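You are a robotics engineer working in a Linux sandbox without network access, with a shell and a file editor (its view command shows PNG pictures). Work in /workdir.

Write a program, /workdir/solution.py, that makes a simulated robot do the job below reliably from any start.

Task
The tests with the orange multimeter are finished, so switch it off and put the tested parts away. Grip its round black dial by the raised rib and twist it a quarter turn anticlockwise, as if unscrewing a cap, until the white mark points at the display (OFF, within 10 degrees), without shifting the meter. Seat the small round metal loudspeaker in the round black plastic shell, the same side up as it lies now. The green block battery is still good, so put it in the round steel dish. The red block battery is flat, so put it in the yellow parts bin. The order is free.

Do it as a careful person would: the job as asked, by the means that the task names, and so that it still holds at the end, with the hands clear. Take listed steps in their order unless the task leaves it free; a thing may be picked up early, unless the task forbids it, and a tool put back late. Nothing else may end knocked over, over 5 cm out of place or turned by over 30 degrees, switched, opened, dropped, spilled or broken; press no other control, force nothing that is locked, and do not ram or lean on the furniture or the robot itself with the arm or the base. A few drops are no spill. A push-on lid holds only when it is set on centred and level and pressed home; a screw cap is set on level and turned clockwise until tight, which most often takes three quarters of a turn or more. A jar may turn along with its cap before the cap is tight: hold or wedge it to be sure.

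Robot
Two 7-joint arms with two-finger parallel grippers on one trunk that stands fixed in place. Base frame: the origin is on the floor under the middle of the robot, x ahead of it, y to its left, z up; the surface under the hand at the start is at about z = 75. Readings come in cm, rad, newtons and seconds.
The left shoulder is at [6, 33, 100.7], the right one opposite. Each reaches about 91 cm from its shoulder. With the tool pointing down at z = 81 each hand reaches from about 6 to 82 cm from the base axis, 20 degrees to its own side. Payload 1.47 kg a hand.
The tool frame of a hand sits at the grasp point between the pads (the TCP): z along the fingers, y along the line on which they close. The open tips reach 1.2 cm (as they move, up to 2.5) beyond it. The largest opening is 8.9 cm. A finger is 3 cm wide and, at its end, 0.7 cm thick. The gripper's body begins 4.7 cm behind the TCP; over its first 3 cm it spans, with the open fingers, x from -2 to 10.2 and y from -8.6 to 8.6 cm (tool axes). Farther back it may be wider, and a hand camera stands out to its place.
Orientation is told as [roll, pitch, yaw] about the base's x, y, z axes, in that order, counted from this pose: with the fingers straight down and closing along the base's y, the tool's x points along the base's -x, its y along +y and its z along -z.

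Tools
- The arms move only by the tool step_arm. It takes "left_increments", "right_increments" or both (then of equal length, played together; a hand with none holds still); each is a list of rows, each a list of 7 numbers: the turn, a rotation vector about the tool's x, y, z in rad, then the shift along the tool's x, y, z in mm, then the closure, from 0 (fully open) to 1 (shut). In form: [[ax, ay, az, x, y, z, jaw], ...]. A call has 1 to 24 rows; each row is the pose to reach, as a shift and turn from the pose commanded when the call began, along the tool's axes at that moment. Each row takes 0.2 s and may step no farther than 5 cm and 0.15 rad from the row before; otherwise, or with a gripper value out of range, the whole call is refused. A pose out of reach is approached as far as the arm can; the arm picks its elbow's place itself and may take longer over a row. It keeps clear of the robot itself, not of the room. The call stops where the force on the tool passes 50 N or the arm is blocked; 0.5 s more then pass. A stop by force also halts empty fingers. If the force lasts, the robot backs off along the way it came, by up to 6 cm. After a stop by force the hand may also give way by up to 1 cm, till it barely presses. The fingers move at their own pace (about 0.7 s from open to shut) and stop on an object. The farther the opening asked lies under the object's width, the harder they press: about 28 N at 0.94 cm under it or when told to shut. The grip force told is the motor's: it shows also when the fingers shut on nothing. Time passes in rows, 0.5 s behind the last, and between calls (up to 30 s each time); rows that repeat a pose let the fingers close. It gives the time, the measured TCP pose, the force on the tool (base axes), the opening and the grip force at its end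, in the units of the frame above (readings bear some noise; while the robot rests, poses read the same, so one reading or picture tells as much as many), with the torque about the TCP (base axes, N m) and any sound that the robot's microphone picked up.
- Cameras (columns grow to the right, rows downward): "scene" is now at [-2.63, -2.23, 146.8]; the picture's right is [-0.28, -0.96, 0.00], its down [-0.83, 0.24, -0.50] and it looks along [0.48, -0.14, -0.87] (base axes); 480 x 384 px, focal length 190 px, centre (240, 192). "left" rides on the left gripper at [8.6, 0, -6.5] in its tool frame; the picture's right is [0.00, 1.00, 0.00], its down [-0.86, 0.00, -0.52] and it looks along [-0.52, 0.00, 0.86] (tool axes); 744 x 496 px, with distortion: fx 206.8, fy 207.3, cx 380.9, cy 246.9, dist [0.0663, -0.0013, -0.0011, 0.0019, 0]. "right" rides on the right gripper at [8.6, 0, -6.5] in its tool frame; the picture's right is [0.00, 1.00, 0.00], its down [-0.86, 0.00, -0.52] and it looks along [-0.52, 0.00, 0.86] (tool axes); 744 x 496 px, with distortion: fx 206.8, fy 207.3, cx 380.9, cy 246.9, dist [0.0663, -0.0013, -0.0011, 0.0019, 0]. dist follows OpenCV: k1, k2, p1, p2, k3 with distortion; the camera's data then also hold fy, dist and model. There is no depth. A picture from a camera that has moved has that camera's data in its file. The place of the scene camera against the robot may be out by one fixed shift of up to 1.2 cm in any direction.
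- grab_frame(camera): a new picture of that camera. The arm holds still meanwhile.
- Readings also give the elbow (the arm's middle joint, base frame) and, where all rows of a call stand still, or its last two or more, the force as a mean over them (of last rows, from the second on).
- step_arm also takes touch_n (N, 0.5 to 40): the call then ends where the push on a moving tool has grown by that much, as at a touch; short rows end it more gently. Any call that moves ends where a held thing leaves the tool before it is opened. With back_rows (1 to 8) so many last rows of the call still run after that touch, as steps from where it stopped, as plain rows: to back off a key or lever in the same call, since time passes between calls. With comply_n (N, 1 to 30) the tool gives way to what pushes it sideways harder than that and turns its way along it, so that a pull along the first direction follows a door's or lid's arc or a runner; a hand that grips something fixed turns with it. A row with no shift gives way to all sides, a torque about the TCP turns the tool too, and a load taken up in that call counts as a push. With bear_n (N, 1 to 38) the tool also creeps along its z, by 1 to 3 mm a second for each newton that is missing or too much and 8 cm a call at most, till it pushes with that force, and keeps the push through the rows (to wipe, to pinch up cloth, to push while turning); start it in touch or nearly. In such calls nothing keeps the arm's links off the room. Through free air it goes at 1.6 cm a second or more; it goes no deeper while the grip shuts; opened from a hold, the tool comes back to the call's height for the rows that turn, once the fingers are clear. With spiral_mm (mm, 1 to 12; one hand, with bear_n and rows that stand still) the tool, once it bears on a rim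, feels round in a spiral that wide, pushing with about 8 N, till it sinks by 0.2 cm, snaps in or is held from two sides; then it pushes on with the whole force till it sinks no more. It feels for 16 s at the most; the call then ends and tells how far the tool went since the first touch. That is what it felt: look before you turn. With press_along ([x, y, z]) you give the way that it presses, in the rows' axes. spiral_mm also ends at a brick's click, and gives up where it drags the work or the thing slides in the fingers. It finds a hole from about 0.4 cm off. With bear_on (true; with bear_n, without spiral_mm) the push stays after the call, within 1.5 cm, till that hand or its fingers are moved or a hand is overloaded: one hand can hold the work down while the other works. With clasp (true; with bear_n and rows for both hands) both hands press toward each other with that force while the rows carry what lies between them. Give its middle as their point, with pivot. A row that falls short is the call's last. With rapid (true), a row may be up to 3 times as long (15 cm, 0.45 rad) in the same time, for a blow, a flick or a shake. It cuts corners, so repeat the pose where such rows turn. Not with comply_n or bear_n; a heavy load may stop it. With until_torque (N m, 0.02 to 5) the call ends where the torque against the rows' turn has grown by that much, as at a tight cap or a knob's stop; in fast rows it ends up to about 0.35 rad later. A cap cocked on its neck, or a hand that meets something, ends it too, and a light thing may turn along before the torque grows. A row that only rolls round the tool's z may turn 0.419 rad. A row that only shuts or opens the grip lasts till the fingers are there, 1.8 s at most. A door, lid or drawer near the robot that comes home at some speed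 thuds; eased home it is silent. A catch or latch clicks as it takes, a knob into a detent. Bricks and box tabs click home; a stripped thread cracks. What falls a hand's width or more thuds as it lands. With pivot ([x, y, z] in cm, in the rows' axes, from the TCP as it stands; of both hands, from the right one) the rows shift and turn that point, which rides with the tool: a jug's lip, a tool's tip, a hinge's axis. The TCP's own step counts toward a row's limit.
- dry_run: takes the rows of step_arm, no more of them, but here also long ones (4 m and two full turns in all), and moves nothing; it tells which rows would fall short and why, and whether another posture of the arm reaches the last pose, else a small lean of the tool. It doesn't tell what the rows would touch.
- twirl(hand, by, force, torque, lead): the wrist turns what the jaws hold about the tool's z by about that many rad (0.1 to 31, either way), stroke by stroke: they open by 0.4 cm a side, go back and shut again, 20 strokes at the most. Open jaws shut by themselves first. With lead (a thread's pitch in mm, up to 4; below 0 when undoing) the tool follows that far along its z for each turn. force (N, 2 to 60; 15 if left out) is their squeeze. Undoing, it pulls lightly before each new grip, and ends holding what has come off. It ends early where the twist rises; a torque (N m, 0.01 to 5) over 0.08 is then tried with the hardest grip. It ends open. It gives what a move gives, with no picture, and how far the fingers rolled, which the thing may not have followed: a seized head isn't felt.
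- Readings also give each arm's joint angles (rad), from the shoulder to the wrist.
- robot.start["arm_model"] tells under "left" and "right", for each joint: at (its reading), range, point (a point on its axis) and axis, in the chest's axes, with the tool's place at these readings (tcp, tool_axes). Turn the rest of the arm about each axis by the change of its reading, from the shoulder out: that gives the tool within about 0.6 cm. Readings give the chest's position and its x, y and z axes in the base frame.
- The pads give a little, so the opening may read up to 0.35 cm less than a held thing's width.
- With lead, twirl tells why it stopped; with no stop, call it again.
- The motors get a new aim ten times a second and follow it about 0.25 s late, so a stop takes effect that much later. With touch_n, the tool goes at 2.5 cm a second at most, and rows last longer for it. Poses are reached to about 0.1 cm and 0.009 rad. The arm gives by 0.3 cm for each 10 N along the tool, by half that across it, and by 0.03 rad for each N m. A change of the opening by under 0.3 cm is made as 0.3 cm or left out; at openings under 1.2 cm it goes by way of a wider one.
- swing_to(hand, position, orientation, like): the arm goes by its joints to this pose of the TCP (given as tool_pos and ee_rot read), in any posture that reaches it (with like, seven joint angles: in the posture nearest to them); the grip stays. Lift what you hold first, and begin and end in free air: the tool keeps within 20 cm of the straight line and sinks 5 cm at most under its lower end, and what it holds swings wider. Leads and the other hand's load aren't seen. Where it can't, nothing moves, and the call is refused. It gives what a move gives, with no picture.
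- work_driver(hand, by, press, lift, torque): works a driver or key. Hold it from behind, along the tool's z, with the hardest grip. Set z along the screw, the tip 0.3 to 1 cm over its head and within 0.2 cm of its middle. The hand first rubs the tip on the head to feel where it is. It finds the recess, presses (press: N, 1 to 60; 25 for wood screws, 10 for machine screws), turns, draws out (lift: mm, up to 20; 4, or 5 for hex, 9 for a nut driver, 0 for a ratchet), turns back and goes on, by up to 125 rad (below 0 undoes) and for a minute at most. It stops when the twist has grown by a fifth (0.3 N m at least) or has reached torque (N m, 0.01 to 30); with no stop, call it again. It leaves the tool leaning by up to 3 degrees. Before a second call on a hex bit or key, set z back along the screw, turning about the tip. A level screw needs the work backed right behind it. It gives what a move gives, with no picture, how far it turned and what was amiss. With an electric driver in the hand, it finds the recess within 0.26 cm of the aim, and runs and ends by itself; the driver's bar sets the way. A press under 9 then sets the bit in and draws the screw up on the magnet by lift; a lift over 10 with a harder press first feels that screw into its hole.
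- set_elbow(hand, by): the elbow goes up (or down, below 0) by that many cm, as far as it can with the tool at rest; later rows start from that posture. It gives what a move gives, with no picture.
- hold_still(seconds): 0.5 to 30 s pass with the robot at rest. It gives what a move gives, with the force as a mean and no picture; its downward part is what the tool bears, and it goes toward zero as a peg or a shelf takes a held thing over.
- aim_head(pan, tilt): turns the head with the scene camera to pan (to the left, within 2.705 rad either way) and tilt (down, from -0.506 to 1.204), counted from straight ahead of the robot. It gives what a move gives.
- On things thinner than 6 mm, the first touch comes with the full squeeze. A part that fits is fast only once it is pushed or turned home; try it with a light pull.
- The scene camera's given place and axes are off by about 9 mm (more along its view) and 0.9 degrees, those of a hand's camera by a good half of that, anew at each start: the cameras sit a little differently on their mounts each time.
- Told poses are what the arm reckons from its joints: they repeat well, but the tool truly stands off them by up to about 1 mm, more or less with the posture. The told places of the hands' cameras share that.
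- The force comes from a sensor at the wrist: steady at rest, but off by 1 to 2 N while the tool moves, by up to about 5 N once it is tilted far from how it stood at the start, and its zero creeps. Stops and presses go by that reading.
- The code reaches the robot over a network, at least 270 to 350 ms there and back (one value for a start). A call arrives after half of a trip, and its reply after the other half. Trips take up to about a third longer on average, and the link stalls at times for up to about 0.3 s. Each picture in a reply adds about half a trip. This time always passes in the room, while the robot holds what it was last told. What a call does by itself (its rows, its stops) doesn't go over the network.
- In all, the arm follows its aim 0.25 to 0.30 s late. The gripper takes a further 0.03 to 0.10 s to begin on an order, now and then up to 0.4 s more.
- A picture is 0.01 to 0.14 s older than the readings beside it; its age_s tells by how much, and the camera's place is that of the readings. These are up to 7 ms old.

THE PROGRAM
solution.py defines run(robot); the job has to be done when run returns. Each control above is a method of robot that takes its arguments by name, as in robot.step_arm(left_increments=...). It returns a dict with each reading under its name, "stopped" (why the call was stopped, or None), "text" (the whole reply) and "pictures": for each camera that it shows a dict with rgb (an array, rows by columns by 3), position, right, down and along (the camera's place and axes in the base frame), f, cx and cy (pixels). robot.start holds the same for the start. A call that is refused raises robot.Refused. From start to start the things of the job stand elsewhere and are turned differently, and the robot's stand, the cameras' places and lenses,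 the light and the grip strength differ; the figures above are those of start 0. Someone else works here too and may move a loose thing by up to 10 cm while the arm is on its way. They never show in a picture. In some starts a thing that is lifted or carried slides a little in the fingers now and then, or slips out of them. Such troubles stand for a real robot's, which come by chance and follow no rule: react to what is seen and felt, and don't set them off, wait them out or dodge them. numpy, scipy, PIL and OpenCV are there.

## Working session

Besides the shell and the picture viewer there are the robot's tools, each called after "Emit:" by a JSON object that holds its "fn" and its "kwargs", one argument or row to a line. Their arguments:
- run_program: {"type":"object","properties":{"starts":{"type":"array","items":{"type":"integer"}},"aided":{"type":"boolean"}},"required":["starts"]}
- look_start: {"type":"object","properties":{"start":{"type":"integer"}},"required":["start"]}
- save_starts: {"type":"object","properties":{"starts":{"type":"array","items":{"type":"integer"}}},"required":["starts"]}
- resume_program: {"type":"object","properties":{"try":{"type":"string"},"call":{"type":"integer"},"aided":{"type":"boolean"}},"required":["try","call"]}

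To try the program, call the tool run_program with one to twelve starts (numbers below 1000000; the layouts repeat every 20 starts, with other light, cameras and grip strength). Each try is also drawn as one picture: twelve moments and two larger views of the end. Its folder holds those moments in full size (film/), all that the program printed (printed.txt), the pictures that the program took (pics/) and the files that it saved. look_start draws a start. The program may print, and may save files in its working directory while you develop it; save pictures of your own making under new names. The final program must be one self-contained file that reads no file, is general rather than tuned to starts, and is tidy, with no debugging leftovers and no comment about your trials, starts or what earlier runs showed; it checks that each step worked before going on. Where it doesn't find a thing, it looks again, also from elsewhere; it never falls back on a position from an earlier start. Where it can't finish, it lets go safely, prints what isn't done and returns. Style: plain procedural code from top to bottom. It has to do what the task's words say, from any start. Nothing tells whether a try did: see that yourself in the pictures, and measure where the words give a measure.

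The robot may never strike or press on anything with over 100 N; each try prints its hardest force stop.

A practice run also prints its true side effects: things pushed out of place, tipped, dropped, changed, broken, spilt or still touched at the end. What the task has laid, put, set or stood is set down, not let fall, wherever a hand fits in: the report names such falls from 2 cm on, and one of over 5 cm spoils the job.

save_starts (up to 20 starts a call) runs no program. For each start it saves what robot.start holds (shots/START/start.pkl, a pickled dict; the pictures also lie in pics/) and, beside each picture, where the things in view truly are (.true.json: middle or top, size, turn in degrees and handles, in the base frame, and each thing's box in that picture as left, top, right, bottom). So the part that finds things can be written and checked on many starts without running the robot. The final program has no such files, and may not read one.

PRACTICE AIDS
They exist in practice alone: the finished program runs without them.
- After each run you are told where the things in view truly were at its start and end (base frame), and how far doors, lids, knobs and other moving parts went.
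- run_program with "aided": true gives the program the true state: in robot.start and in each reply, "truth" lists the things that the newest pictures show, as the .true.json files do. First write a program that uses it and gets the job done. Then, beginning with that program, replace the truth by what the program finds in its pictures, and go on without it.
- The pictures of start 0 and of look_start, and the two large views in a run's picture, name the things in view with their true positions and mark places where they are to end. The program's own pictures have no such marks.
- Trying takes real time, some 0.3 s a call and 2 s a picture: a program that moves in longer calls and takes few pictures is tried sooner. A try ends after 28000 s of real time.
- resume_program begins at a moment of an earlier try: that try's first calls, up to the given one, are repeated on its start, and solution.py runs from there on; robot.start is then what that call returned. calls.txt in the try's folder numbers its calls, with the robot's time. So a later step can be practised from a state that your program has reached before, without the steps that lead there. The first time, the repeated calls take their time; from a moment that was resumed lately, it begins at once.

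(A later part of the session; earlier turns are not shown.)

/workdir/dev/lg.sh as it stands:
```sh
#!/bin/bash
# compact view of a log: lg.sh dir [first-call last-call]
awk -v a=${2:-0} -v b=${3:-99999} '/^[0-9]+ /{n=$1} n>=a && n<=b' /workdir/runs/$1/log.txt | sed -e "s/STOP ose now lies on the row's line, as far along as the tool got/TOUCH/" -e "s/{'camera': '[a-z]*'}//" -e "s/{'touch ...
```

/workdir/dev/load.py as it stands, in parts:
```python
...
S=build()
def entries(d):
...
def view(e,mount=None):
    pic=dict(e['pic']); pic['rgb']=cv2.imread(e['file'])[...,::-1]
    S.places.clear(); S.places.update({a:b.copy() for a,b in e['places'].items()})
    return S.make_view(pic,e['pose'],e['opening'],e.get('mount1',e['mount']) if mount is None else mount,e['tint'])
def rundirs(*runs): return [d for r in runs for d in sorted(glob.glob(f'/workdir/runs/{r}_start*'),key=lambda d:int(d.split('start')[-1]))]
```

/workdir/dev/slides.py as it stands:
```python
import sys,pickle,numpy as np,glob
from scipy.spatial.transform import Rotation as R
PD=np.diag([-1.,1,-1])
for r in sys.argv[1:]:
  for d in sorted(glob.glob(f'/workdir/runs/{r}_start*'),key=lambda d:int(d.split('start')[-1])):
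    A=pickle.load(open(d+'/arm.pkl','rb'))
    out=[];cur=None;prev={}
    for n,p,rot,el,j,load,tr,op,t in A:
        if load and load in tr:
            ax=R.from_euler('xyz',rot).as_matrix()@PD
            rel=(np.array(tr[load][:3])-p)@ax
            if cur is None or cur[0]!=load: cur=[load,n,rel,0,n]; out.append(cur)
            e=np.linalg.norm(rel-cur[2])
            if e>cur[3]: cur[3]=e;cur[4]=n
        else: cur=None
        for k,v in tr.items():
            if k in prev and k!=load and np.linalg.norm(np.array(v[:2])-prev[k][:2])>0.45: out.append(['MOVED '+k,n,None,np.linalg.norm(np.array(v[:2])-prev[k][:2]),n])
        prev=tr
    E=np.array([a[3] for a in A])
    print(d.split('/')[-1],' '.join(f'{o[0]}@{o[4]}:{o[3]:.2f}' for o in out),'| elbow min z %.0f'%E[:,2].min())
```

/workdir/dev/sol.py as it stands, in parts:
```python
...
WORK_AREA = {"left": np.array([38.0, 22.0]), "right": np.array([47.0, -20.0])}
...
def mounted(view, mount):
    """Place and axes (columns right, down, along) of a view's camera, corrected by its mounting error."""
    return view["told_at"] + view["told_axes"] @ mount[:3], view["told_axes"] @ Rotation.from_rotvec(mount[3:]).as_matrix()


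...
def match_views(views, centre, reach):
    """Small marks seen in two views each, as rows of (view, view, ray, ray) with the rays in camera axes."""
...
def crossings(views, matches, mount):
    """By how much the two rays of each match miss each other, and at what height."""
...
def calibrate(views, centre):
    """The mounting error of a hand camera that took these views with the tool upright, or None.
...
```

Emit:
{"fn": "run_program", "kwargs": {
  "starts": [101,105,107,109,111,113,114,116,117,118,119],
  "aided": true
}}

```text
start 101: the program ran to its end; ended at 264 s after 152 calls; force stops 0; side effects: none; picture: runs/011_start101/film.png
truly, at the start (base frame, cm): multimeter dial middle [34.5, 25.0, 78.4], turned to 90.0 degrees (shut 0.0, open 90.0); spare loudspeaker middle [58.8, -29.0, 75.9], turned -27.0 degrees; round speaker shell middle [51.0, -9.0, 75.8], turned -90.0 degrees; green nine volt battery middle [34.4, -25.4, 75.8], turned 103.0 degrees; screw dish top [38.4, -13.2, 76.4], turned -93.0 degrees; red nine volt battery middle [29.4, -29.5, 75.8], turned -98.0 degrees; scrap box top [42.1, -45.2, 75.4], turned -79.0 degrees; parts bin middle [42.1, -45.2, 81.2], turned -79.0 degrees; red probe middle [43.5, -0.5, 75.7], turned 8.0 degrees; black probe middle [45.0, 3.0, 75.7], turned 8.0 degrees; charging plug middle [59.2, 4.0, 75.3], turned 10.0 degrees; small motor middle [47.7, 9.6, 76.0], turned -122.0 degrees; phone charger middle [67.0, -5.4, 77.1], turned -70.0 degrees; steel parts dish middle [38.4, -13.2, 77.1], turned -93.0 degrees; cut mains lead middle [45.0, 10.2, 75.4]; charging cable middle [62.4, -12.0, 75.2]
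truly, at the end (base frame, cm): multimeter dial middle [34.5, 25.0, 78.4], turned to 0.1 degrees (shut 0.0, open 90.0); spare loudspeaker middle [51.1, -9.0, 76.8], turned -24.0 degrees; round speaker shell middle [51.0, -9.0, 75.8], turned -90.0 degrees; green nine volt battery middle [38.4, -13.6, 77.2], turned 118.0 degrees; screw dish top [38.4, -13.2, 76.4], turned -93.0 degrees; red nine volt battery middle [41.6, -45.6, 76.2], turned 11.0 degrees; scrap box top [42.1, -45.2, 75.4], turned -79.0 degrees; parts bin middle [42.1, -45.2, 81.3], turned -79.0 degrees; meter hold button middle [39.6, 25.0, 78.3], slid to -0.0 (shut 0.0, open 0.2); multimeter middle [35.5, 25.8, 77.0], turned -53.0 degrees; black lead plug middle [30.0, 19.9, 79.0], turned -53.0 degrees; red lead plug middle [31.1, 18.5, 79.0], turned -53.0 degrees; blue screwdriver middle [46.3, 37.9, 75.9], turned 174.0 degrees; power jack middle [38.1, 17.7, 75.4], turned -110.0 degrees; charging port board middle [42.7, 19.5, 75.2], turned -108.0 degrees; ribbon cable middle [50.0, 47.3, 76.9], its own corners [[47.0, 49.7, 76.2], [47.0, 45.1, 76.2], [51.5, 45.0, 78.8], [51.6, 49.6, 78.8]], 47% lying open
truly, parts that move: multimeter dial turns from 0 (shut) to 90 (open) degrees: 90 at the start, -1.1 to 90 on the way, 0.1 at the end; meter hold button slides from 0 (shut) to 2 (open) mm: -0 at the start, -0 to -0 on the way, -0 at the end; glue gun trigger slides from 0 (shut) to 11 (open) mm: -0 at the start, -0 to -0 on the way, -0 at the end; speaker key slides from 0 (shut) to 2 (open) mm: -0 at the start, -0 to -0 on the way, -0 at the end; hash key slides from 0 (shut) to 2 (open) mm: -0 at the start, -0 to -0 on the way, -0 at the end; redial key slides from 0 (shut) to 2 (open) mm: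 -0 at the start, -0 to -0 on the way, -0 at the end; zero key slides from 0 (shut) to 2 (open) mm: -0 at the start, -0 to -0 on the way, -0 at the end
The multimeter is off and the parts are put away.

start 105: the program ran to its end; ended at 254 s after 148 calls; force stops 0; side effects: none; picture: runs/011_start105/film.png
truly, at the start (base frame, cm): multimeter dial middle [39.5, 25.0, 78.4], turned to 90.0 degrees (shut 0.0, open 90.0); spare loudspeaker middle [55.5, -23.2, 75.9], turned 105.0 degrees; round speaker shell middle [53.4, -12.7, 75.8], turned -159.0 degrees; green nine volt battery middle [69.6, -23.3, 75.8], turned -144.0 degrees; screw dish top [39.5, -17.2, 76.4], turned -89.0 degrees; red nine volt battery middle [36.5, -29.1, 75.8], turned 157.0 degrees; scrap box top [53.0, -44.0, 75.4], turned -90.0 degrees; parts bin middle [53.0, -44.0, 81.2], turned -90.0 degrees; black probe middle [50.0, 3.0, 75.7], turned 8.0 degrees; small motor middle [52.7, 9.6, 76.0], turned -122.0 degrees; red probe middle [48.5, -0.5, 75.7], turned 8.0 degrees; cut mains lead middle [50.0, 10.2, 75.4]; black test lead middle [37.3, 9.3, 75.9]; roll of clear tape middle [40.0, 14.2, 75.9], turned -90.0 degrees; red lead plug middle [36.1, 18.5, 79.0], turned -53.0 degrees; red test lead middle [36.2, 4.4, 75.7]
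truly, at the end (base frame, cm): multimeter dial middle [39.5, 25.0, 78.4], turned to 0.1 degrees (shut 0.0, open 90.0); spare loudspeaker middle [53.4, -12.5, 76.8], turned 105.0 degrees; round speaker shell middle [53.4, -12.6, 75.8], turned -159.0 degrees; green nine volt battery middle [39.2, -16.9, 77.2], turned -143.0 degrees; screw dish top [39.5, -17.2, 76.4], turned -89.0 degrees; red nine volt battery middle [50.0, -43.9, 76.2], turned -180.0 degrees; scrap box top [53.0, -44.0, 75.4], turned -90.0 degrees; parts bin middle [53.0, -44.0, 81.3], turned -90.0 degrees; black lead plug middle [35.0, 19.9, 79.0], turned -53.0 degrees; meter hold button middle [44.6, 24.9, 78.3], slid to -0.0 (shut 0.0, open 0.2); multimeter middle [40.5, 25.7, 77.0], turned -53.0 degrees; red lead plug middle [36.1, 18.4, 79.0], turned -53.0 degrees; power jack middle [43.1, 17.7, 75.4], turned -110.0 degrees; charging port board middle [47.7, 19.5, 75.2], turned -108.0 degrees; toothbrush middle [72.5, -38.0, 75.8], turned -82.0 degrees; roll of clear tape middle [40.0, 14.2, 75.9], turned -90.0 degrees
truly, parts that move: multimeter dial turns from 0 (shut) to 90 (open) degrees: 90 at the start, -1 to 90 on the way, 0.1 at the end; meter hold button slides from 0 (shut) to 2 (open) mm: -0 at the start, -0 to -0 on the way, -0 at the end; glue gun trigger slides from 0 (shut) to 11 (open) mm: -0 at the start, -0 to -0 on the way, -0 at the end; speaker key slides from 0 (shut) to 2 (open) mm: -0 at the start, -0 to -0 on the way, -0 at the end; hash key slides from 0 (shut) to 2 (open) mm: -0 at the start, -0 to -0 on the way, -0 at the end; redial key slides from 0 (shut) to 2 (open) mm: -0 at the start, -0 to -0 on the way, -0 at the end; small spray bottle trigger turns from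 0 (shut) to 20 (open) degrees: -0 at the start, -0 to -0 on the way, -0 at the end
The multimeter is off and the parts are put away.

start 107: the program ran to its end; ended at 284 s after 163 calls; force stops 0; side effects: none; picture: runs/011_start107/film.png
truly, at the start (base frame, cm): multimeter dial middle [34.5, 25.0, 78.4], turned to 90.0 degrees (shut 0.0, open 90.0); spare loudspeaker middle [59.2, -30.3, 75.9], turned 14.0 degrees; round speaker shell middle [51.0, -9.0, 75.8], turned -90.0 degrees; green nine volt battery middle [38.0, -27.5, 75.8], turned 1.0 degrees; screw dish top [38.0, -17.0, 76.4], turned -90.0 degrees; red nine volt battery middle [50.3, -17.8, 75.8], turned -157.0 degrees; scrap box top [38.3, -44.2, 75.4], turned 101.0 degrees; black probe middle [45.0, 3.0, 75.7], turned 8.0 degrees; red probe middle [43.5, -0.5, 75.7], turned 8.0 degrees; small motor middle [47.7, 9.6, 76.0], turned -122.0 degrees; parts bin middle [38.3, -44.2, 81.2], turned 101.0 degrees; cut mains lead middle [45.0, 10.2, 75.4]; charging plug middle [59.2, 4.0, 75.3], turned 10.0 degrees; red test lead middle [31.2, 4.4, 75.7]; glue gun cord middle [51.8, 16.2, 75.7]; black test lead middle [32.3, 9.3, 75.9]
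truly, at the end (base frame, cm): multimeter dial middle [34.5, 25.0, 78.4], turned to 0.0 degrees (shut 0.0, open 90.0); spare loudspeaker middle [51.2, -9.1, 76.8], turned 13.0 degrees; round speaker shell middle [51.1, -9.0, 75.8], turned -90.0 degrees; green nine volt battery middle [38.3, -17.3, 77.2], turned -56.0 degrees; screw dish top [38.0, -17.0, 76.4], turned -90.0 degrees; red nine volt battery middle [37.8, -44.5, 76.2], turned -169.0 degrees; scrap box top [38.3, -44.2, 75.4], turned 101.0 degrees; parts bin middle [38.3, -44.2, 81.3], turned 101.0 degrees; meter hold button middle [39.5, 24.9, 78.3], slid to -0.0 (shut 0.0, open 0.2); multimeter middle [35.4, 25.7, 77.0], turned -53.0 degrees; black lead plug middle [29.9, 19.9, 79.0], turned -53.0 degrees; red lead plug middle [31.0, 18.4, 79.0], turned -53.0 degrees; blue screwdriver middle [46.3, 37.9, 75.9], turned 174.0 degrees; charging port board middle [42.7, 19.5, 75.2], turned -108.0 degrees; power jack middle [38.1, 17.7, 75.4], turned -110.0 degrees; ribbon cable middle [50.0, 47.3, 76.9], its own corners [[47.0, 49.7, 76.2], [47.0, 45.1, 76.2], [51.5, 45.0, 78.8], [51.6, 49.6, 78.8]], 47% lying open
truly, parts that move: multimeter dial turns from 0 (shut) to 90 (open) degrees: 90 at the start, -0.7 to 90 on the way, 0 at the end; meter hold button slides from 0 (shut) to 2 (open) mm: -0 at the start, -0 to -0 on the way, -0 at the end; glue gun trigger slides from 0 (shut) to 11 (open) mm: -0 at the start, -0 to -0 on the way, -0 at the end; speaker key slides from 0 (shut) to 2 (open) mm: -0 at the start, -0 to -0 on the way, -0 at the end; hash key slides from 0 (shut) to 2 (open) mm: -0 at the start, -0 to -0 on the way, -0 at the end; redial key slides from 0 (shut) to 2 (open) mm: -0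 at the start, -0 to -0 on the way, -0 at the end; zero key slides from 0 (shut) to 2 (open) mm: -0 at the start, -0 to -0 on the way, -0 at the end
Trouble: the fingers met something before they were around the green battery
The multimeter is off and the parts are put away.

start 109: the program ran to its end; ended at 375 s after 427 calls; force stops 0; side effects: none; picture: runs/011_start109/film.png
truly, at the start (base frame, cm): multimeter dial middle [29.5, 25.0, 78.4], turned to 90.0 degrees (shut 0.0, open 90.0); spare loudspeaker middle [52.1, -27.4, 75.9], turned 143.0 degrees; round speaker shell middle [46.4, -10.0, 75.8], turned 15.0 degrees; green nine volt battery middle [25.1, -33.2, 75.8], turned 13.0 degrees; screw dish top [32.4, -21.0, 76.4], turned 4.0 degrees; red nine volt battery middle [44.2, -23.3, 75.8], turned -133.0 degrees; scrap box top [43.0, -44.0, 75.4], turned -90.0 degrees; parts bin middle [43.0, -44.0, 81.2], turned -90.0 degrees; black probe middle [40.0, 3.0, 75.7], turned 8.0 degrees; red probe middle [38.5, -0.5, 75.7], turned 8.0 degrees; charging plug middle [54.2, 4.0, 75.3], turned 10.0 degrees; small motor middle [42.7, 9.6, 76.0], turned -122.0 degrees; phone charger middle [62.0, -5.4, 77.1], turned -70.0 degrees; cut mains lead middle [40.0, 10.2, 75.4]; charging cable middle [57.4, -12.0, 75.2]; glue gun cord middle [46.8, 16.2, 75.7]
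truly, at the end (base frame, cm): multimeter dial middle [29.6, 25.0, 78.4], turned to 0.0 degrees (shut 0.0, open 90.0); spare loudspeaker middle [46.4, -10.0, 76.8], turned 139.0 degrees; round speaker shell middle [46.4, -10.0, 75.8], turned 15.0 degrees; green nine volt battery middle [25.1, -33.2, 75.8], turned 13.0 degrees; screw dish top [32.4, -21.0, 76.4], turned 4.0 degrees; red nine volt battery middle [40.0, -44.1, 76.2], turned 180.0 degrees; scrap box top [43.0, -44.0, 75.4], turned -90.0 degrees; parts bin middle [43.0, -44.0, 81.3], turned -90.0 degrees; meter hold button middle [34.6, 24.9, 78.3], slid to -0.0 (shut 0.0, open 0.2); multimeter middle [30.5, 25.7, 77.0], turned -53.0 degrees; blue screwdriver middle [41.3, 37.9, 75.9], turned 174.0 degrees; black lead plug middle [25.1, 19.9, 79.0], turned -53.0 degrees; red lead plug middle [26.1, 18.5, 79.0], turned -53.0 degrees; glue gun middle [49.2, 25.0, 76.5], turned -68.0 degrees; ribbon cable middle [45.0, 47.3, 76.9], its own corners [[42.0, 49.7, 76.2], [42.0, 45.1, 76.2], [46.5, 45.0, 78.8], [46.6, 49.6, 78.8]], 47% lying open; glue gun trigger middle [49.5, 26.0, 76.5], slid to -0.0 (shut 0.0, open 1.1)
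truly, parts that move: multimeter dial turns from 0 (shut) to 90 (open) degrees: 90 at the start, -1 to 90 on the way, 0 at the end; meter hold button slides from 0 (shut) to 2 (open) mm: -0 at the start, -0 to -0 on the way, -0 at the end; glue gun trigger slides from 0 (shut) to 11 (open) mm: -0 at the start, -0 to -0 on the way, -0 at the end; speaker key slides from 0 (shut) to 2 (open) mm: -0 at the start, -0 to -0 on the way, -0 at the end; redial key slides from 0 (shut) to 2 (open) mm: -0 at the start, -0 to -0 on the way, -0 at the end; pause key slides from 0 (shut) to 2 (open) mm: -0 at the start, -0 to -0 on the way, -0 at the end; nine key slides from 0 (shut) to 2 (open) mm: -0 at the start, -0 to -0 on the way, -0 at the end; flash key slides from 0 (shut) to 2 (open) mm: -0 at the start, -0 to -0 on the way, -0 at the end
Trouble: there is no room for the hand
Trouble: there is no room for the hand
Trouble: there is no room for the hand
Trouble: there is no room for the hand
Trouble: there is no room for the hand
Trouble: there is no room for the hand

start 111: the program ran to its end; ended at 265 s after 156 calls; force stops 0; side effects: none; picture: runs/011_start111/film.png
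truly, at the start (base frame, cm): multimeter dial middle [34.5, 30.0, 78.4], turned to 90.0 degrees (shut 0.0, open 90.0); spare loudspeaker middle [42.3, -24.5, 75.9], turned 170.0 degrees; round speaker shell middle [51.0, -4.0, 75.8], turned -90.0 degrees; green nine volt battery middle [29.9, -34.3, 75.8], turned 21.0 degrees; screw dish top [38.0, -12.0, 76.4], turned -90.0 degrees; red nine volt battery middle [50.3, -13.1, 75.8], turned 70.0 degrees; scrap box top [48.0, -39.0, 75.4], turned -90.0 degrees; parts bin middle [48.0, -39.0, 81.2], turned -90.0 degrees; red probe middle [43.5, 4.5, 75.7], turned 8.0 degrees; black probe middle [45.0, 8.0, 75.7], turned 8.0 degrees; small motor middle [47.7, 14.6, 76.0], turned -122.0 degrees; cut mains lead middle [45.0, 15.2, 75.4]; charging plug middle [59.2, 9.0, 75.3], turned 10.0 degrees; steel parts dish middle [38.0, -12.0, 77.1], turned -90.0 degrees; red test lead middle [31.2, 9.4, 75.7]; small spray bottle trigger middle [77.0, -41.9, 93.0], turned to -0.0 degrees (shut 0.0, open 20.0)
truly, at the end (base frame, cm): multimeter dial middle [34.6, 30.0, 78.4], turned to 0.1 degrees (shut 0.0, open 90.0); spare loudspeaker middle [51.1, -4.0, 76.8], turned 165.0 degrees; round speaker shell middle [51.0, -4.0, 75.8], turned -90.0 degrees; green nine volt battery middle [38.0, -12.5, 77.2], turned -8.0 degrees; screw dish top [38.0, -12.0, 76.4], turned -90.0 degrees; red nine volt battery middle [44.9, -38.9, 76.2], turned 0.0 degrees; scrap box top [48.0, -39.0, 75.4], turned -90.0 degrees; parts bin middle [48.0, -39.0, 81.3], turned -90.0 degrees; meter hold button middle [39.6, 30.0, 78.3], slid to -0.0 (shut 0.0, open 0.2); black lead plug middle [30.1, 24.9, 79.0], turned -53.0 degrees; multimeter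 middle [35.5, 30.8, 77.0], turned -53.0 degrees; red lead plug middle [31.2, 23.5, 79.0], turned -53.0 degrees; power jack middle [38.1, 22.7, 75.4], turned -110.0 degrees; charging port board middle [42.7, 24.5, 75.2], turned -108.0 degrees; roll of clear tape middle [35.0, 19.2, 75.9], turned -90.0 degrees; blue screwdriver middle [46.3, 42.9, 75.9], turned 174.0 degrees
truly, parts that move: multimeter dial turns from 0 (shut) to 90 (open) degrees: 90 at the start, -1 to 90 on the way, 0.1 at the end; small spray bottle trigger turns from 0 (shut) to 20 (open) degrees: -0 at the start, -0 to -0 on the way, -0 at the end; meter hold button slides from 0 (shut) to 2 (open) mm: -0 at the start, -0 to -0 on the way, -0 at the end; speaker key slides from 0 (shut) to 2 (open) mm: -0 at the start, -0 to -0 on the way, -0 at the end
The multimeter is off and the parts are put away.

start 113: the program ran to its end; ended at 257 s after 159 calls; force stops 0; side effects: none; picture: runs/011_start113/film.png
truly, at the start (base frame, cm): multimeter dial middle [29.5, 25.0, 78.4], turned to 90.0 degrees (shut 0.0, open 90.0); spare loudspeaker middle [52.8, -27.0, 75.9], turned -79.0 degrees; round speaker shell middle [46.0, -9.0, 75.8], turned -90.0 degrees; green nine volt battery middle [26.0, -38.9, 75.8], turned 128.0 degrees; screw dish top [31.0, -18.6, 76.4], turned -43.0 degrees; red nine volt battery middle [46.9, -18.9, 75.8], turned -87.0 degrees; scrap box top [46.6, -42.4, 75.4], turned 90.0 degrees; red probe middle [38.5, -0.5, 75.7], turned 8.0 degrees; black probe middle [40.0, 3.0, 75.7], turned 8.0 degrees; parts bin middle [46.6, -42.4, 81.2], turned 90.0 degrees; small motor middle [42.7, 9.6, 76.0], turned -122.0 degrees; cut mains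 lead middle [40.0, 10.2, 75.4]; red test lead middle [26.2, 4.4, 75.7]; steel parts dish middle [31.0, -18.6, 77.1], turned -43.0 degrees; black test lead middle [27.3, 9.3, 75.9]; charging plug middle [54.2, 4.0, 75.3], turned 10.0 degrees
truly, at the end (base frame, cm): multimeter dial middle [29.7, 24.9, 78.4], turned to -0.1 degrees (shut 0.0, open 90.0); spare loudspeaker middle [45.9, -8.9, 76.8], turned -79.0 degrees; round speaker shell middle [46.0, -9.0, 75.8], turned -90.0 degrees; green nine volt battery middle [31.1, -18.5, 77.2], turned 84.0 degrees; screw dish top [31.0, -18.6, 76.4], turned -43.0 degrees; red nine volt battery middle [46.0, -42.4, 76.2], turned 179.0 degrees; scrap box top [46.6, -42.4, 75.4], turned 90.0 degrees; parts bin middle [46.6, -42.4, 81.3], turned 90.0 degrees; meter hold button middle [34.7, 24.8, 78.3], slid to -0.0 (shut 0.0, open 0.2); multimeter middle [30.6, 25.6, 77.0], turned -53.0 degrees; blue screwdriver middle [41.3, 37.9, 75.9], turned 174.0 degrees; black lead plug middle [25.1, 19.8, 79.0], turned -53.0 degrees; red lead plug middle [26.2, 18.3, 79.0], turned -53.0 degrees; glue gun middle [49.2, 25.0, 76.5], turned -68.0 degrees; ribbon cable middle [45.0, 47.3, 76.9], its own corners [[42.1, 49.7, 76.2], [42.0, 45.1, 76.2], [46.6, 45.0, 78.8], [46.6, 49.6, 78.8]], 47% lying open; glue gun trigger middle [49.5, 25.9, 76.5], slid to -0.0 (shut 0.0, open 1.1)
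truly, parts that move: multimeter dial turns from 0 (shut) to 90 (open) degrees: 90 at the start, -0.3 to 90 on the way, -0.1 at the end; meter hold button slides from 0 (shut) to 2 (open) mm: -0 at the start, -0 to -0 on the way, -0 at the end; glue gun trigger slides from 0 (shut) to 11 (open) mm: -0 at the start, -0 to -0 on the way, -0 at the end; speaker key slides from 0 (shut) to 2 (open) mm: -0 at the start, -0 to -0 on the way, -0 at the end; redial key slides from 0 (shut) to 2 (open) mm: -0 at the start, -0 to -0 on the way, -0 at the end; pause key slides from 0 (shut) to 2 (open) mm: -0 at the start, -0 to -0 on the way, -0 at the end; nine key slides from 0 (shut) to 2 (open) mm: -0 at the start, -0 to -0 on the way, -0 at the end; flash key slides from 0 (shut) to 2 (open) mm: -0 at the start, -0 to -0 on the way, -0 at the end
The multimeter is off and the parts are put away.

start 114: the program ran to its end; ended at 262 s after 157 calls; force stops 0; side effects: none; picture: runs/011_start114/film.png
truly, at the start (base frame, cm): multimeter dial middle [39.5, 25.0, 78.4], turned to 90.0 degrees (shut 0.0, open 90.0); spare loudspeaker middle [64.8, -32.1, 75.9], turned 90.0 degrees; round speaker shell middle [56.0, -9.0, 75.8], turned -90.0 degrees; green nine volt battery middle [50.2, -30.6, 75.8], turned -111.0 degrees; screw dish top [43.0, -17.0, 76.4], turned -90.0 degrees; red nine volt battery middle [65.1, -23.1, 75.8], turned 118.0 degrees; scrap box top [49.4, -44.8, 75.4], turned 85.0 degrees; red probe middle [48.5, -0.5, 75.7], turned 8.0 degrees; black probe middle [50.0, 3.0, 75.7], turned 8.0 degrees; small motor middle [52.7, 9.6, 76.0], turned -122.0 degrees; red test lead middle [36.2, 4.4, 75.7]; cut mains lead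 middle [50.0, 10.2, 75.4]; black test lead middle [37.3, 9.3, 75.9]; roll of clear tape middle [40.0, 14.2, 75.9], turned -90.0 degrees; steel parts dish middle [43.0, -17.0, 77.1], turned -90.0 degrees; parts bin middle [49.4, -44.8, 81.2], turned 85.0 degrees
truly, at the end (base frame, cm): multimeter dial middle [39.4, 24.9, 78.4], turned to -0.1 degrees (shut 0.0, open 90.0); spare loudspeaker middle [56.2, -9.1, 76.8], turned 93.0 degrees; round speaker shell middle [56.2, -9.0, 75.8], turned -90.0 degrees; green nine volt battery middle [42.7, -17.5, 77.2], turned -111.0 degrees; screw dish top [43.0, -17.0, 76.4], turned -90.0 degrees; red nine volt battery middle [48.7, -45.0, 76.2], turned -5.0 degrees; scrap box top [49.4, -44.8, 75.4], turned 85.0 degrees; parts bin middle [49.4, -44.8, 81.3], turned 85.0 degrees; black lead plug middle [34.9, 19.8, 79.0], turned -53.0 degrees; meter hold button middle [44.5, 24.9, 78.3], slid to -0.0 (shut 0.0, open 0.2); multimeter middle [40.4, 25.7, 77.0], turned -53.0 degrees; red lead plug middle [36.0, 18.4, 79.0], turned -53.0 degrees; power jack middle [43.1, 17.7, 75.4], turned -110.0 degrees; charging port board middle [47.7, 19.5, 75.2], turned -108.0 degrees; roll of clear tape middle [40.0, 14.2, 75.9], turned -90.0 degrees; blue screwdriver middle [51.3, 37.9, 75.9], turned 174.0 degrees
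truly, parts that move: multimeter dial turns from 0 (shut) to 90 (open) degrees: 90 at the start, -0.9 to 90 on the way, -0.1 at the end; meter hold button slides from 0 (shut) to 2 (open) mm: -0 at the start, -0 to -0 on the way, -0 at the end; glue gun trigger slides from 0 (shut) to 11 (open) mm: -0 at the start, -0 to -0 on the way, -0 at the end; speaker key slides from 0 (shut) to 2 (open) mm: -0 at the start, -0 to -0 on the way, -0 at the end; hash key slides from 0 (shut) to 2 (open) mm: -0 at the start, -0 to -0 on the way, -0 at the end; small spray bottle trigger turns from 0 (shut) to 20 (open) degrees: -0 at the start, -0 to -0 on the way, -0 at the end
The multimeter is off and the parts are put away.

start 116: the program ran to its end; ended at 254 s after 154 calls; force stops 0; side effects: none; picture: runs/011_start116/film.png
truly, at the start (base frame, cm): multimeter dial middle [34.5, 30.0, 78.4], turned to 90.0 degrees (shut 0.0, open 90.0); spare loudspeaker middle [63.5, -18.9, 75.9], turned -94.0 degrees; round speaker shell middle [47.3, -5.1, 75.8], turned -97.0 degrees; green nine volt battery middle [31.6, -29.1, 75.8], turned 3.0 degrees; screw dish top [38.9, -18.8, 76.4], turned 177.0 degrees; red nine volt battery middle [54.6, -20.5, 75.8], turned 3.0 degrees; scrap box top [48.0, -39.0, 75.4], turned -90.0 degrees; parts bin middle [48.0, -39.0, 81.2], turned -90.0 degrees; red probe middle [43.5, 4.5, 75.7], turned 8.0 degrees; black probe middle [45.0, 8.0, 75.7], turned 8.0 degrees; small motor middle [47.7, 14.6, 76.0], turned -122.0 degrees; cut mains lead middle [45.0, 15.2, 75.4]; charging plug middle [59.2, 9.0, 75.3], turned 10.0 degrees; red test lead middle [31.2, 9.4, 75.7]; small spray bottle trigger middle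 [77.0, -41.9, 93.0], turned to -0.0 degrees (shut 0.0, open 20.0); black test lead middle [32.3, 14.3, 75.9]
truly, at the end (base frame, cm): multimeter dial middle [34.6, 30.1, 78.4], turned to -0.0 degrees (shut 0.0, open 90.0); spare loudspeaker middle [47.2, -5.1, 76.8], turned -98.0 degrees; round speaker shell middle [47.2, -5.1, 75.8], turned -98.0 degrees; green nine volt battery middle [39.2, -18.3, 77.2], turned 16.0 degrees; screw dish top [38.9, -18.8, 76.4], turned 177.0 degrees; red nine volt battery middle [45.7, -39.1, 76.2], turned 0.0 degrees; scrap box top [48.0, -39.0, 75.4], turned -90.0 degrees; parts bin middle [48.0, -39.0, 81.3], turned -90.0 degrees; meter hold button middle [39.6, 30.0, 78.3], slid to -0.0 (shut 0.0, open 0.2); black lead plug middle [30.1, 24.9, 79.0], turned -53.0 degrees; red lead plug middle [31.2, 23.5, 79.0], turned -53.0 degrees; multimeter middle [35.5, 30.8, 77.0], turned -53.0 degrees; power jack middle [38.1, 22.7, 75.4], turned -110.0 degrees; charging port board middle [42.7, 24.5, 75.2], turned -108.0 degrees; roll of clear tape middle [35.0, 19.2, 75.9], turned -90.0 degrees; steel parts dish middle [38.9, -18.8, 77.1], turned 177.0 degrees
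truly, parts that move: multimeter dial turns from 0 (shut) to 90 (open) degrees: 90 at the start, -0.8 to 90 on the way, -0 at the end; small spray bottle trigger turns from 0 (shut) to 20 (open) degrees: -0 at the start, -0 to -0 on the way, -0 at the end; meter hold button slides from 0 (shut) to 2 (open) mm: -0 at the start, -0 to -0 on the way, -0 at the end; speaker key slides from 0 (shut) to 2 (open) mm: -0 at the start, -0 to -0 on the way, -0 at the end
The multimeter is off and the parts are put away.

start 117: the program ran to its end; ended at 641 s after 387 calls; force stops 0; side effects: none; picture: runs/011_start117/film.png
truly, at the start (base frame, cm): multimeter dial middle [34.5, 30.0, 78.4], turned to 90.0 degrees (shut 0.0, open 90.0); spare loudspeaker middle [59.4, -25.0, 75.9], turned -162.0 degrees; round speaker shell middle [49.9, -4.1, 75.8], turned 75.0 degrees; green nine volt battery middle [32.0, -37.2, 75.8], turned -155.0 degrees; screw dish top [36.4, -8.4, 76.4], turned 175.0 degrees; red nine volt battery middle [49.0, -12.8, 75.8], turned 161.0 degrees; scrap box top [48.0, -39.0, 75.4], turned -90.0 degrees; parts bin middle [48.0, -39.0, 81.2], turned -90.0 degrees; red probe middle [43.5, 4.5, 75.7], turned 8.0 degrees; black probe middle [45.0, 8.0, 75.7], turned 8.0 degrees; small motor middle [47.7, 14.6, 76.0], turned -122.0 degrees; charging plug middle [59.2, 9.0, 75.3], turned 10.0 degrees; cut mains lead middle [45.0, 15.2, 75.4]; phone charger middle [67.0, -0.4, 77.1], turned -70.0 degrees; small spray bottle trigger middle [77.0, -41.9, 93.0], turned to -0.0 degrees (shut 0.0, open 20.0); steel parts dish middle [36.4, -8.4, 77.1], turned 175.0 degrees
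truly, at the end (base frame, cm): multimeter dial middle [34.6, 30.0, 78.4], turned to 0.2 degrees (shut 0.0, open 90.0); spare loudspeaker middle [59.4, -25.0, 75.9], turned -162.0 degrees; round speaker shell middle [49.9, -4.1, 75.8], turned 75.0 degrees; green nine volt battery middle [37.1, -9.8, 77.2], turned -21.0 degrees; screw dish top [36.4, -8.4, 76.4], turned 175.0 degrees; red nine volt battery middle [44.4, -38.0, 76.2], turned 179.0 degrees; scrap box top [47.9, -38.6, 75.4], turned -91.0 degrees; parts bin middle [47.9, -38.6, 81.3], turned -91.0 degrees; meter hold button middle [39.6, 30.0, 78.3], slid to -0.0 (shut 0.0, open 0.2); black lead plug middle [30.1, 24.9, 79.0], turned -53.0 degrees; red lead plug middle [31.2, 23.5, 79.0], turned -53.0 degrees; multimeter middle [35.5, 30.8, 77.0], turned -53.0 degrees; power jack middle [38.1, 22.7, 75.4], turned -110.0 degrees; charging port board middle [42.7, 24.5, 75.2], turned -108.0 degrees; roll of clear tape middle [34.9, 19.2, 75.9], turned -90.0 degrees; blue screwdriver middle [46.3, 42.9, 75.9], turned 174.0 degrees
truly, parts that move: multimeter dial turns from 0 (shut) to 90 (open) degrees: 90 at the start, -0.9 to 90 on the way, 0.2 at the end; small spray bottle trigger turns from 0 (shut) to 20 (open) degrees: -0 at the start, -0 to -0 on the way, -0 at the end; meter hold button slides from 0 (shut) to 2 (open) mm: -0 at the start, -0 to -0 on the way, -0 at the end; speaker key slides from 0 (shut) to 2 (open) mm: -0 at the start, -0 to -0 on the way, -0 at the end; glue gun trigger slides from 0 (shut) to 11 (open) mm: -0 at the start, -0 to -0 on the way, -0 at the end
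Not seen in this look over the bench: the steel dish
Not seen in this look over the bench: the black shell
Not seen in this look over the bench: the steel dish
Not seen in this look over the bench: the black shell
Not seen in this look over the bench: the steel dish
Trouble: the loudspeaker has been moved

start 118: the program ran to its end; ended at 281 s after 155 calls; force stops 0; side effects: none; picture: runs/011_start118/film.png
truly, at the start (base frame, cm): multimeter dial middle [34.5, 20.0, 78.4], turned to 90.0 degrees (shut 0.0, open 90.0); spare loudspeaker middle [57.8, -43.8, 75.9], turned 96.0 degrees; round speaker shell middle [51.0, -14.0, 75.8], turned -90.0 degrees; green nine volt battery middle [51.8, -34.4, 75.8], turned -6.0 degrees; screw dish top [36.6, -26.7, 76.4], turned -3.0 degrees; red nine volt battery middle [52.3, -24.8, 75.8], turned 116.0 degrees; scrap box top [40.9, -49.2, 75.4], turned 90.0 degrees; parts bin middle [40.9, -49.2, 81.2], turned 90.0 degrees; red probe middle [43.5, -5.5, 75.7], turned 8.0 degrees; black probe middle [45.0, -2.0, 75.7], turned 8.0 degrees; small motor middle [47.7, 4.6, 76.0], turned -122.0 degrees; cut mains lead middle [45.0, 5.2, 75.4]; charging plug middle [59.2, -1.0, 75.3], turned 10.0 degrees; red test lead middle [31.2, -0.6, 75.7]; black test lead middle [32.3, 4.3, 75.9]; phone charger middle [67.0, -10.4, 77.1], turned -70.0 degrees
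truly, at the end (base frame, cm): multimeter dial middle [34.5, 20.1, 78.4], turned to -0.2 degrees (shut 0.0, open 90.0); spare loudspeaker middle [51.1, -14.0, 76.8], turned 104.0 degrees; round speaker shell middle [51.1, -14.0, 75.8], turned -90.0 degrees; green nine volt battery middle [36.8, -27.0, 77.2], turned -5.0 degrees; screw dish top [36.6, -26.7, 76.4], turned -3.0 degrees; red nine volt battery middle [40.7, -49.4, 76.2], turned 0.0 degrees; scrap box top [40.9, -49.2, 75.4], turned 90.0 degrees; parts bin middle [40.9, -49.2, 81.3], turned 90.0 degrees; meter hold button middle [39.6, 19.9, 78.3], slid to -0.0 (shut 0.0, open 0.2); multimeter middle [35.5, 20.8, 77.0], turned -54.0 degrees; telephone base middle [44.1, 44.9, 76.7], turned -91.0 degrees; ribbon cable middle [50.0, 42.3, 76.9], its own corners [[47.0, 44.7, 76.2], [47.0, 40.1, 76.2], [51.5, 40.0, 78.8], [51.6, 44.6, 78.8]], 47% lying open; black lead plug middle [29.9, 15.0, 79.0], turned -54.0 degrees; blue screwdriver middle [46.3, 32.9, 75.9], turned 174.0 degrees; red lead plug middle [31.0, 13.6, 79.0], turned -54.0 degrees; steel parts dish middle [36.6, -26.7, 77.1], turned -3.0 degrees
truly, parts that move: multimeter dial turns from 0 (shut) to 90 (open) degrees: 90 at the start, -1.4 to 90 on the way, -0.2 at the end; meter hold button slides from 0 (shut) to 2 (open) mm: -0 at the start, -0 to -0 on the way, -0 at the end; speaker key slides from 0 (shut) to 2 (open) mm: -0 at the start, -0 to -0 on the way, -0 at the end; redial key slides from 0 (shut) to 2 (open) mm: -0 at the start, -0 to -0 on the way, -0 at the end; glue gun trigger slides from 0 (shut) to 11 (open) mm: -0 at the start, -0 to -0 on the way, -0 at the end; hash key slides from 0 (shut) to 2 (open) mm: -0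 at the start, -0 to -0 on the way, -0 at the end; zero key slides from 0 (shut) to 2 (open) mm: -0 at the start, -0 to -0 on the way, -0 at the end; nine key slides from 0 (shut) to 2 (open) mm: -0 at the start, -0 to -0 on the way, -0 at the end
The multimeter is off and the parts are put away.

start 119: the program ran to its end; ended at 491 s after 321 calls; force stops 0; side effects: none; picture: runs/011_start119/film.png
truly, at the start (base frame, cm): multimeter dial middle [29.5, 25.0, 78.4], turned to 90.0 degrees (shut 0.0, open 90.0); spare loudspeaker middle [51.6, -29.5, 75.9], turned 87.0 degrees; round speaker shell middle [46.0, -9.0, 75.8], turned -90.0 degrees; green nine volt battery middle [25.5, -30.0, 75.8], turned 101.0 degrees; screw dish top [30.7, -15.0, 76.4], turned 169.0 degrees; red nine volt battery middle [33.4, -32.3, 75.8], turned 123.0 degrees; scrap box top [42.3, -46.9, 75.4], turned -76.0 degrees; parts bin middle [42.3, -46.9, 81.2], turned -76.0 degrees; red probe middle [38.5, -0.5, 75.7], turned 8.0 degrees; black probe middle [40.0, 3.0, 75.7], turned 8.0 degrees; phone charger middle [62.0, -5.4, 77.1], turned -70.0 degrees; charging cable middle [57.4, -12.0, 75.2]; charging plug middle [54.2, 4.0, 75.3], turned 10.0 degrees; steel parts dish middle [30.7, -15.0, 77.1], turned 169.0 degrees; small motor middle [42.7, 9.6, 76.0], turned -122.0 degrees; cut mains lead middle [40.0, 10.2, 75.4]
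truly, at the end (base frame, cm): multimeter dial middle [29.5, 25.0, 78.4], turned to 0.2 degrees (shut 0.0, open 90.0); spare loudspeaker middle [45.2, -8.5, 76.8], turned 93.0 degrees; round speaker shell middle [45.1, -8.5, 75.8], turned -89.0 degrees; green nine volt battery middle [30.4, -15.1, 77.2], turned 100.0 degrees; screw dish top [30.7, -15.0, 76.4], turned 169.0 degrees; red nine volt battery middle [39.4, -47.7, 76.2], turned 14.0 degrees; scrap box top [42.3, -46.9, 75.4], turned -76.0 degrees; parts bin middle [42.3, -46.9, 81.3], turned -76.0 degrees; meter hold button middle [34.6, 24.9, 78.3], slid to -0.0 (shut 0.0, open 0.2); multimeter middle [30.5, 25.7, 77.0], turned -53.0 degrees; blue screwdriver middle [41.3, 37.9, 75.9], turned 174.0 degrees; black lead plug middle [25.0, 19.9, 79.0], turned -53.0 degrees; red lead plug middle [26.1, 18.5, 79.0], turned -53.0 degrees; glue gun middle [49.2, 25.0, 76.5], turned -68.0 degrees; ribbon cable middle [45.0, 47.3, 76.9], its own corners [[42.1, 49.7, 76.2], [42.0, 45.1, 76.2], [46.6, 45.0, 78.8], [46.6, 49.6, 78.8]], 47% lying open; glue gun trigger middle [49.5, 25.9, 76.5], slid to -0.0 (shut 0.0, open 1.1)
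truly, parts that move: multimeter dial turns from 0 (shut) to 90 (open) degrees: 90 at the start, -0.8 to 90 on the way, 0.2 at the end; meter hold button slides from 0 (shut) to 2 (open) mm: -0 at the start, -0 to -0 on the way, -0 at the end; glue gun trigger slides from 0 (shut) to 11 (open) mm: -0 at the start, -0 to -0 on the way, -0 at the end; speaker key slides from 0 (shut) to 2 (open) mm: -0 at the start, -0 to -0 on the way, -0 at the end; hash key slides from 0 (shut) to 2 (open) mm: -0 at the start, -0 to -0 on the way, -0 at the end; redial key slides from 0 (shut) to 2 (open) mm: -0 at the start, -0 to -0 on the way, -0 at the end; pause key slides from 0 (shut) to 2 (open) mm: -0 at the start, -0 to -0 on the way, -0 at the end; nine key slides from 0 (shut) to 2 (open) mm: -0 at the start, -0 to -0 on the way, -0 at the end
Trouble: the loudspeaker has been moved
Trouble: the loudspeaker has been moved
Trouble: the loudspeaker has been moved
Trouble: the loudspeaker has been moved
Trouble: the loudspeaker has been moved
Trouble: the loudspeaker has been moved
```

```bash
cd /workdir/dev; python3 slides.py 011; echo; grep -E "dry" ../runs/011_start109/log.txt | sed -n 1,14p | cut -c1-330; W=140 ./lg.sh 011_start109 84 90
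```

```text
011_start101 speaker@73:0.11 green@107:0.12 red@130:0.11 | elbow min z 106
011_start105 speaker@68:0.12 green@104:0.11 red@123:0.15 | elbow min z 108
011_start107 speaker@74:0.08 green@115:0.09 red@141:0.09 | elbow min z 114
011_start109 speaker@79:0.10 red@261:0.70 | elbow min z 106
011_start111 speaker@79:0.18 green@109:0.58 red@137:0.63 | elbow min z 114
011_start113 speaker@72:0.10 green@111:0.13 red@140:0.14 | elbow min z 100
011_start114 speaker@81:0.12 green@107:0.09 red@134:0.13 | elbow min z 114
011_start116 speaker@79:0.80 green@102:0.14 red@135:0.18 | elbow min z 104
011_start117 green@246:0.18 red@276:0.18 | elbow min z 119
011_start118 speaker@80:0.80 green@106:0.10 red@134:0.17 | elbow min z 115
011_start119 speaker@77:0.34 MOVED speaker@93:0.51 MOVED shell@93:0.67 speaker@105:0.19 green@221:0.12 red@245:0.23 speaker@308:0.88 | elbow min z 102

90 dry {'stopped': None, 'right hand would fall short': "row 15, 16, 17, 18, 19, 20 (row 15: the arm would meet the robot's body; short by 0.9 cm and 0.07 rad; another posture of the arm reaches the last pose)", 'pictures': {}}
91 dry {'stopped': None, 'right hand would fall short': "row 9, 10, 11, 12, 13, 14, 15, 16, 17, 18, 19, 20 (row 9: the arm would meet the robot's body; short by 0.6 cm and 0.0 rad; another posture of the arm reaches the last pose)", 'pictures': {}}
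92 dry {'stopped': None, 'right hand would fall short': "row 15, 16, 17, 18, 19, 20 (row 15: the arm would meet the robot's body; short by 0.7 cm and 0.105 rad; another posture of the arm reaches the last pose)", 'pictures': {}}
93 dry {'stopped': None, 'right hand would fall short': "row 11, 12, 13, 14, 15, 16, 17, 18, 19, 20 (row 11: the arm would meet the robot's body; short by 0.7 cm and 0.052 rad; another posture of the arm reaches the last pose)", 'pictures': {}}
94 dry {'stopped': None, 'right hand would fall short': "row 9, 10, 11, 12, 13, 14, 15, 16, 17, 18, 19, 20 (row 9: the arm would meet the robot's body; short by 0.7 cm and 0.017 rad; another posture of the arm reaches the last pose)", 'pictures': {}}
95 dry {'stopped': None, 'right hand would fall short': "row 9, 11, 12, 13, 14, 15, 16, 17, 18, 19, 20 (row 9: the arm would meet the robot's body; short by 0.6 cm and 0.087 rad; another posture of the arm reaches the last pose)", 'pictures': {}}
96 dry {'stopped': None, 'right hand would fall short': "row 13, 14, 15, 16, 17, 18, 19, 20 (row 13: the arm would meet the robot's body; short by 0.6 cm and 0.035 rad; another posture of the arm reaches the last pose)", 'pictures': {}}
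97 dry {'stopped': None, 'right hand would fall short': "row 9, 13, 15, 16, 17, 18, 19, 20 (row 9: the arm would meet the robot's body; short by 0.6 cm and 0.0 rad; another posture of the arm reaches the last pose)", 'pictures': {}}
98 dry {'stopped': None, 'right hand would fall short': "row 15, 16, 17, 18, 19, 20 (row 15: the arm would meet the robot's body; short by 1.0 cm and 0.14 rad; another posture of the arm reaches the last pose)", 'pictures': {}}
99 dry {'stopped': None, 'right hand would fall short': "row 13, 17, 18, 19, 20 (row 13: the arm would meet the robot's body; short by 0.8 cm and 0.052 rad; another posture of the arm reaches the last pose)", 'pictures': {}}
100 dry {'stopped': None, 'right hand would fall short': "row 9, 13, 15, 16, 17, 18, 19, 20 (row 9: the arm would meet the robot's body; short by 0.7 cm and 0.017 rad; another posture of the arm reaches the last pose)", 'pictures': {}}
101 dry {'stopped': None, 'right hand would fall short': "row 15, 16, 17, 18, 19, 20 (row 15: the arm would meet the robot's body; short by 0.4 cm and 0.052 rad; another posture of the arm reaches the last pose)", 'pictures': {}}
105 dry {'stopped': None, 'right hand would fall short': "row 12, 16, 17, 18, 19, 20 (row 12: the arm would meet the robot's body; short by 0.9 cm and 0.07 rad; another posture of the arm reaches the last pose)", 'pictures': {}}
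106 dry {'stopped': None, 'right hand would fall short': "row 11, 12, 13, 14, 15, 16, 17, 18, 19, 20 (row 11: the arm would meet the robot's body; short by 0.9 cm and 0.017 rad; another posture of the arm reaches the last pose)", 'pictures': {}}
85 t 160.0 r 2  [46.33,-17.21,94.01] [0.007,0.003,-1.569] op 3.33 F [-0.4,-0.1,0.2] E114 
86 grab_frame 
   SIGHT speaker 1 [46.37,-10.13,0.0] err [-0.03,-0.13] 
   SIGHT shell 1 [46.39,-10.06,0.0] err [-0.01,-0.06] 
   SIGHT speaker 1 [46.37,-10.13,0.0] err [-0.03,-0.13] 
   AT_HOME speaker True
88 t 164.5 r 9  [23.59,-40.44,94.17] [-0.002,-0.004,-1.573] op 3.33 F [-0.5,-0.2,0.0] E106 
89 grab_frame 
   SIGHT green 1 [24.88,-33.31,0.24] err [-0.22,-0.11] 0.5
   SIGHT dish 1 None
   AT_HOME green False
90 dry {'stopped': None,'right hand would fall short': "row 15,16,17,18,19,20 (row 15: the arm would meet the robot's body; short by 0.9 cm 
```

```bash
cd /workdir/dev && grep -E "SIGHT|PRINT|CALIB|AT_HOME|GRIP|TRIM" ../runs/011_start117/log.txt | sed 's/, /,/g' | cut -c1-90 | sed -n 1,75p
```

```text
   CALIBRATE [0.258,-0.156,0.161,0.002,-0.005,0.005]
   SIGHT dial 4 [34.6,30.0,0.0] err [0.1,0.0] 
   SIGHT dial 1 [34.6,29.99,0.0] err [0.1,-0.01] 
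   SIGHT dial 1 [34.65,29.94,0.0] err [0.15,-0.06] 
   SIGHT dial 1 [34.66,30.0,0.0] err [0.06,0.0] 
   CALIBRATE [0.394,-1.292,1.895,0.001,-0.008,0.002]
   SIGHT bin 7 [46.96,-38.64,3.14] err [-1.04,0.36] -0.0
   SIGHT bottle 7 [74.5,-37.0,0.0]
   SIGHT dish 7 None
PRINT Not seen in this look over the bench: the steel dish
   SIGHT shell 7 None
PRINT Not seen in this look over the bench: the black shell
   SIGHT speaker 7 [59.8,-25.4,0.0] err [0.4,-0.4] 
   SIGHT green 7 [31.73,-36.91,0.36] err [-0.27,0.29] -4.1
   SIGHT red 7 [49.35,-12.55,-0.35] err [0.35,0.25] -1.2
   SIGHT bin 7 [47.53,-38.65,3.16] err [-0.47,0.35] 1.3
   SIGHT bottle 7 [74.0,-37.0,0.0]
   SIGHT dish 7 None
PRINT Not seen in this look over the bench: the steel dish
   SIGHT shell 7 None
PRINT Not seen in this look over the bench: the black shell
   SIGHT speaker 7 [59.8,-24.6,0.0] err [0.4,0.4] 
   SIGHT green 7 [32.19,-36.99,0.43] err [0.19,0.21] -0.3
   SIGHT red 7 [49.72,-13.18,-0.44] err [0.72,-0.38] -6.0
   SIGHT bin 7 [47.71,-38.6,3.17] err [-0.29,0.4] 1.5
   SIGHT bottle 7 [75.0,-37.5,0.0]
   SIGHT dish 7 None
PRINT Not seen in this look over the bench: the steel dish
   SIGHT shell 7 [50.0,-3.6,0.0] err [0.1,0.5] 
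   SIGHT speaker 7 [59.6,-24.6,0.0] err [0.2,0.4] 
   SIGHT green 7 [33.5,-35.13,0.4] err [1.5,2.07] -2.1
   SIGHT red 7 [48.97,-13.39,-0.34] err [-0.03,-0.59] -0.5
   SIGHT shell 1 [49.91,-4.03,0.0] err [0.01,0.07] 
   SIGHT shell 1 [49.97,-3.88,0.0] err [0.07,0.22] 
   TRIM [0.355,-1.233,1.93,0.001,-0.008,0.002]
   SIGHT bin 1 [46.84,-39.36,3.15] err [-1.16,-0.36] 0.4
   SIGHT speaker 1 [59.4,-24.81,0.0] err [0.0,0.19] 
   SIGHT shell 1 None
   AT_HOME speaker False
   GRIP speaker [59.4,-24.81,78.19,0.0,0.0,4.19] 2.7
   SIGHT speaker 1 [60.0,-24.01,0.0] err [0.6,0.99] 
PRINT Trouble: the loudspeaker has been moved
   SIGHT speaker 1 [59.49,-24.78,0.0] err [0.09,0.22] 
   SIGHT shell 1 None
   AT_HOME speaker False
   GRIP speaker [59.49,-24.78,78.19,0.0,0.0,4.19] 2.7
   SIGHT speaker 1 [59.89,-23.98,0.0] err [0.49,1.02] 
PRINT Trouble: the loudspeaker has been moved
   SIGHT speaker 1 [59.44,-24.77,0.0] err [0.04,0.23] 
   SIGHT shell 1 None
   AT_HOME speaker False
   GRIP speaker [59.44,-24.77,78.19,0.0,0.0,4.19] 2.7
   SIGHT speaker 1 [60.04,-24.17,0.0] err [0.64,0.83] 
PRINT Trouble: the loudspeaker has been moved
   SIGHT speaker 1 [59.45,-24.83,0.0] err [0.05,0.17] 
   SIGHT shell 1 None
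   AT_HOME speaker False
   GRIP speaker [59.45,-24.83,78.19,0.0,0.0,4.19] 2.7
   SIGHT speaker 1 [59.85,-24.03,0.0] err [0.45,0.97] 
PRINT Trouble: the loudspeaker has been moved
   SIGHT speaker 1 [59.45,-24.79,0.0] err [0.05,0.21] 
   SIGHT shell 1 None
   AT_HOME speaker False
   GRIP speaker [59.45,-24.79,78.19,0.0,0.0,4.19] 2.7
   SIGHT speaker 1 [60.05,-24.19,0.0] err [0.65,0.81] 
PRINT Trouble: the loudspeaker has been moved
   SIGHT speaker 1 [59.44,-24.81,0.0] err [0.04,0.19] 
   SIGHT shell 1 None
   AT_HOME speaker False
   GRIP speaker [59.44,-24.81,78.19,0.0,0.0,4.19] 2.7
   SIGHT speaker 1 [60.04,-24.01,0.0] err [0.64,0.99] 
PRINT Trouble: the loudspeaker has been moved
   SIGHT speaker 1 [59.43,-24.81,0.0] err [0.03,0.19] 
   SIGHT shell 1 None
   AT_HOME speaker False
```

```bash
cd /workdir/dev && cat > tcal.py <<'EOF'
from load import *
import matplotlib; matplotlib.use('Agg'); import matplotlib.pyplot as plt
from multiprocessing import Pool
def one(d):
    L=entries(d); E=[e for e in L if e['cam']=='right'][:7]
    for e in E: e['tint']=1.0
    V=[view(e,np.zeros(6)) for e in E]
    m=S.calibrate(V,S.WORK_AREA['right'])
    up=V[0]['told_axes'][2]
    M=S.match_views(V,S.WORK_AREA['right'],3.0)
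    miss,h=S.crossings(V,M,m); g=np.abs(miss)<0.1
    return d[-12:],m,m[:3]@up,h[g]-m[:3]@up,len(M)
if __name__=='__main__':
    R=Pool(8).map(one,rundirs('010','011'))
    fig,ax=plt.subplots(6,3,figsize=(15,11))
    for a,(d,m,rise,h,n) in zip(ax.flat,R):
        a.hist(h,np.arange(-2,4,0.05)); a.axvline(-rise,c='r',lw=.6); a.set_title(f'{d} {np.round(m[:3],2)} n{len(h)}/{n}',fontsize=9)
    plt.tight_layout(); plt.savefig('a.png',dpi=85)
EOF
nproc; python3 tcal.py
```

```text
2Traceback (most recent call last):
  File "/workdir/dev/tcal.py", line 2, in <module>
    import matplotlib; matplotlib.use('Agg'); import matplotlib.pyplot as plt
    ^^^^^^^^^^^^^^^^^
ModuleNotFoundError: No module named 'matplotlib'
```

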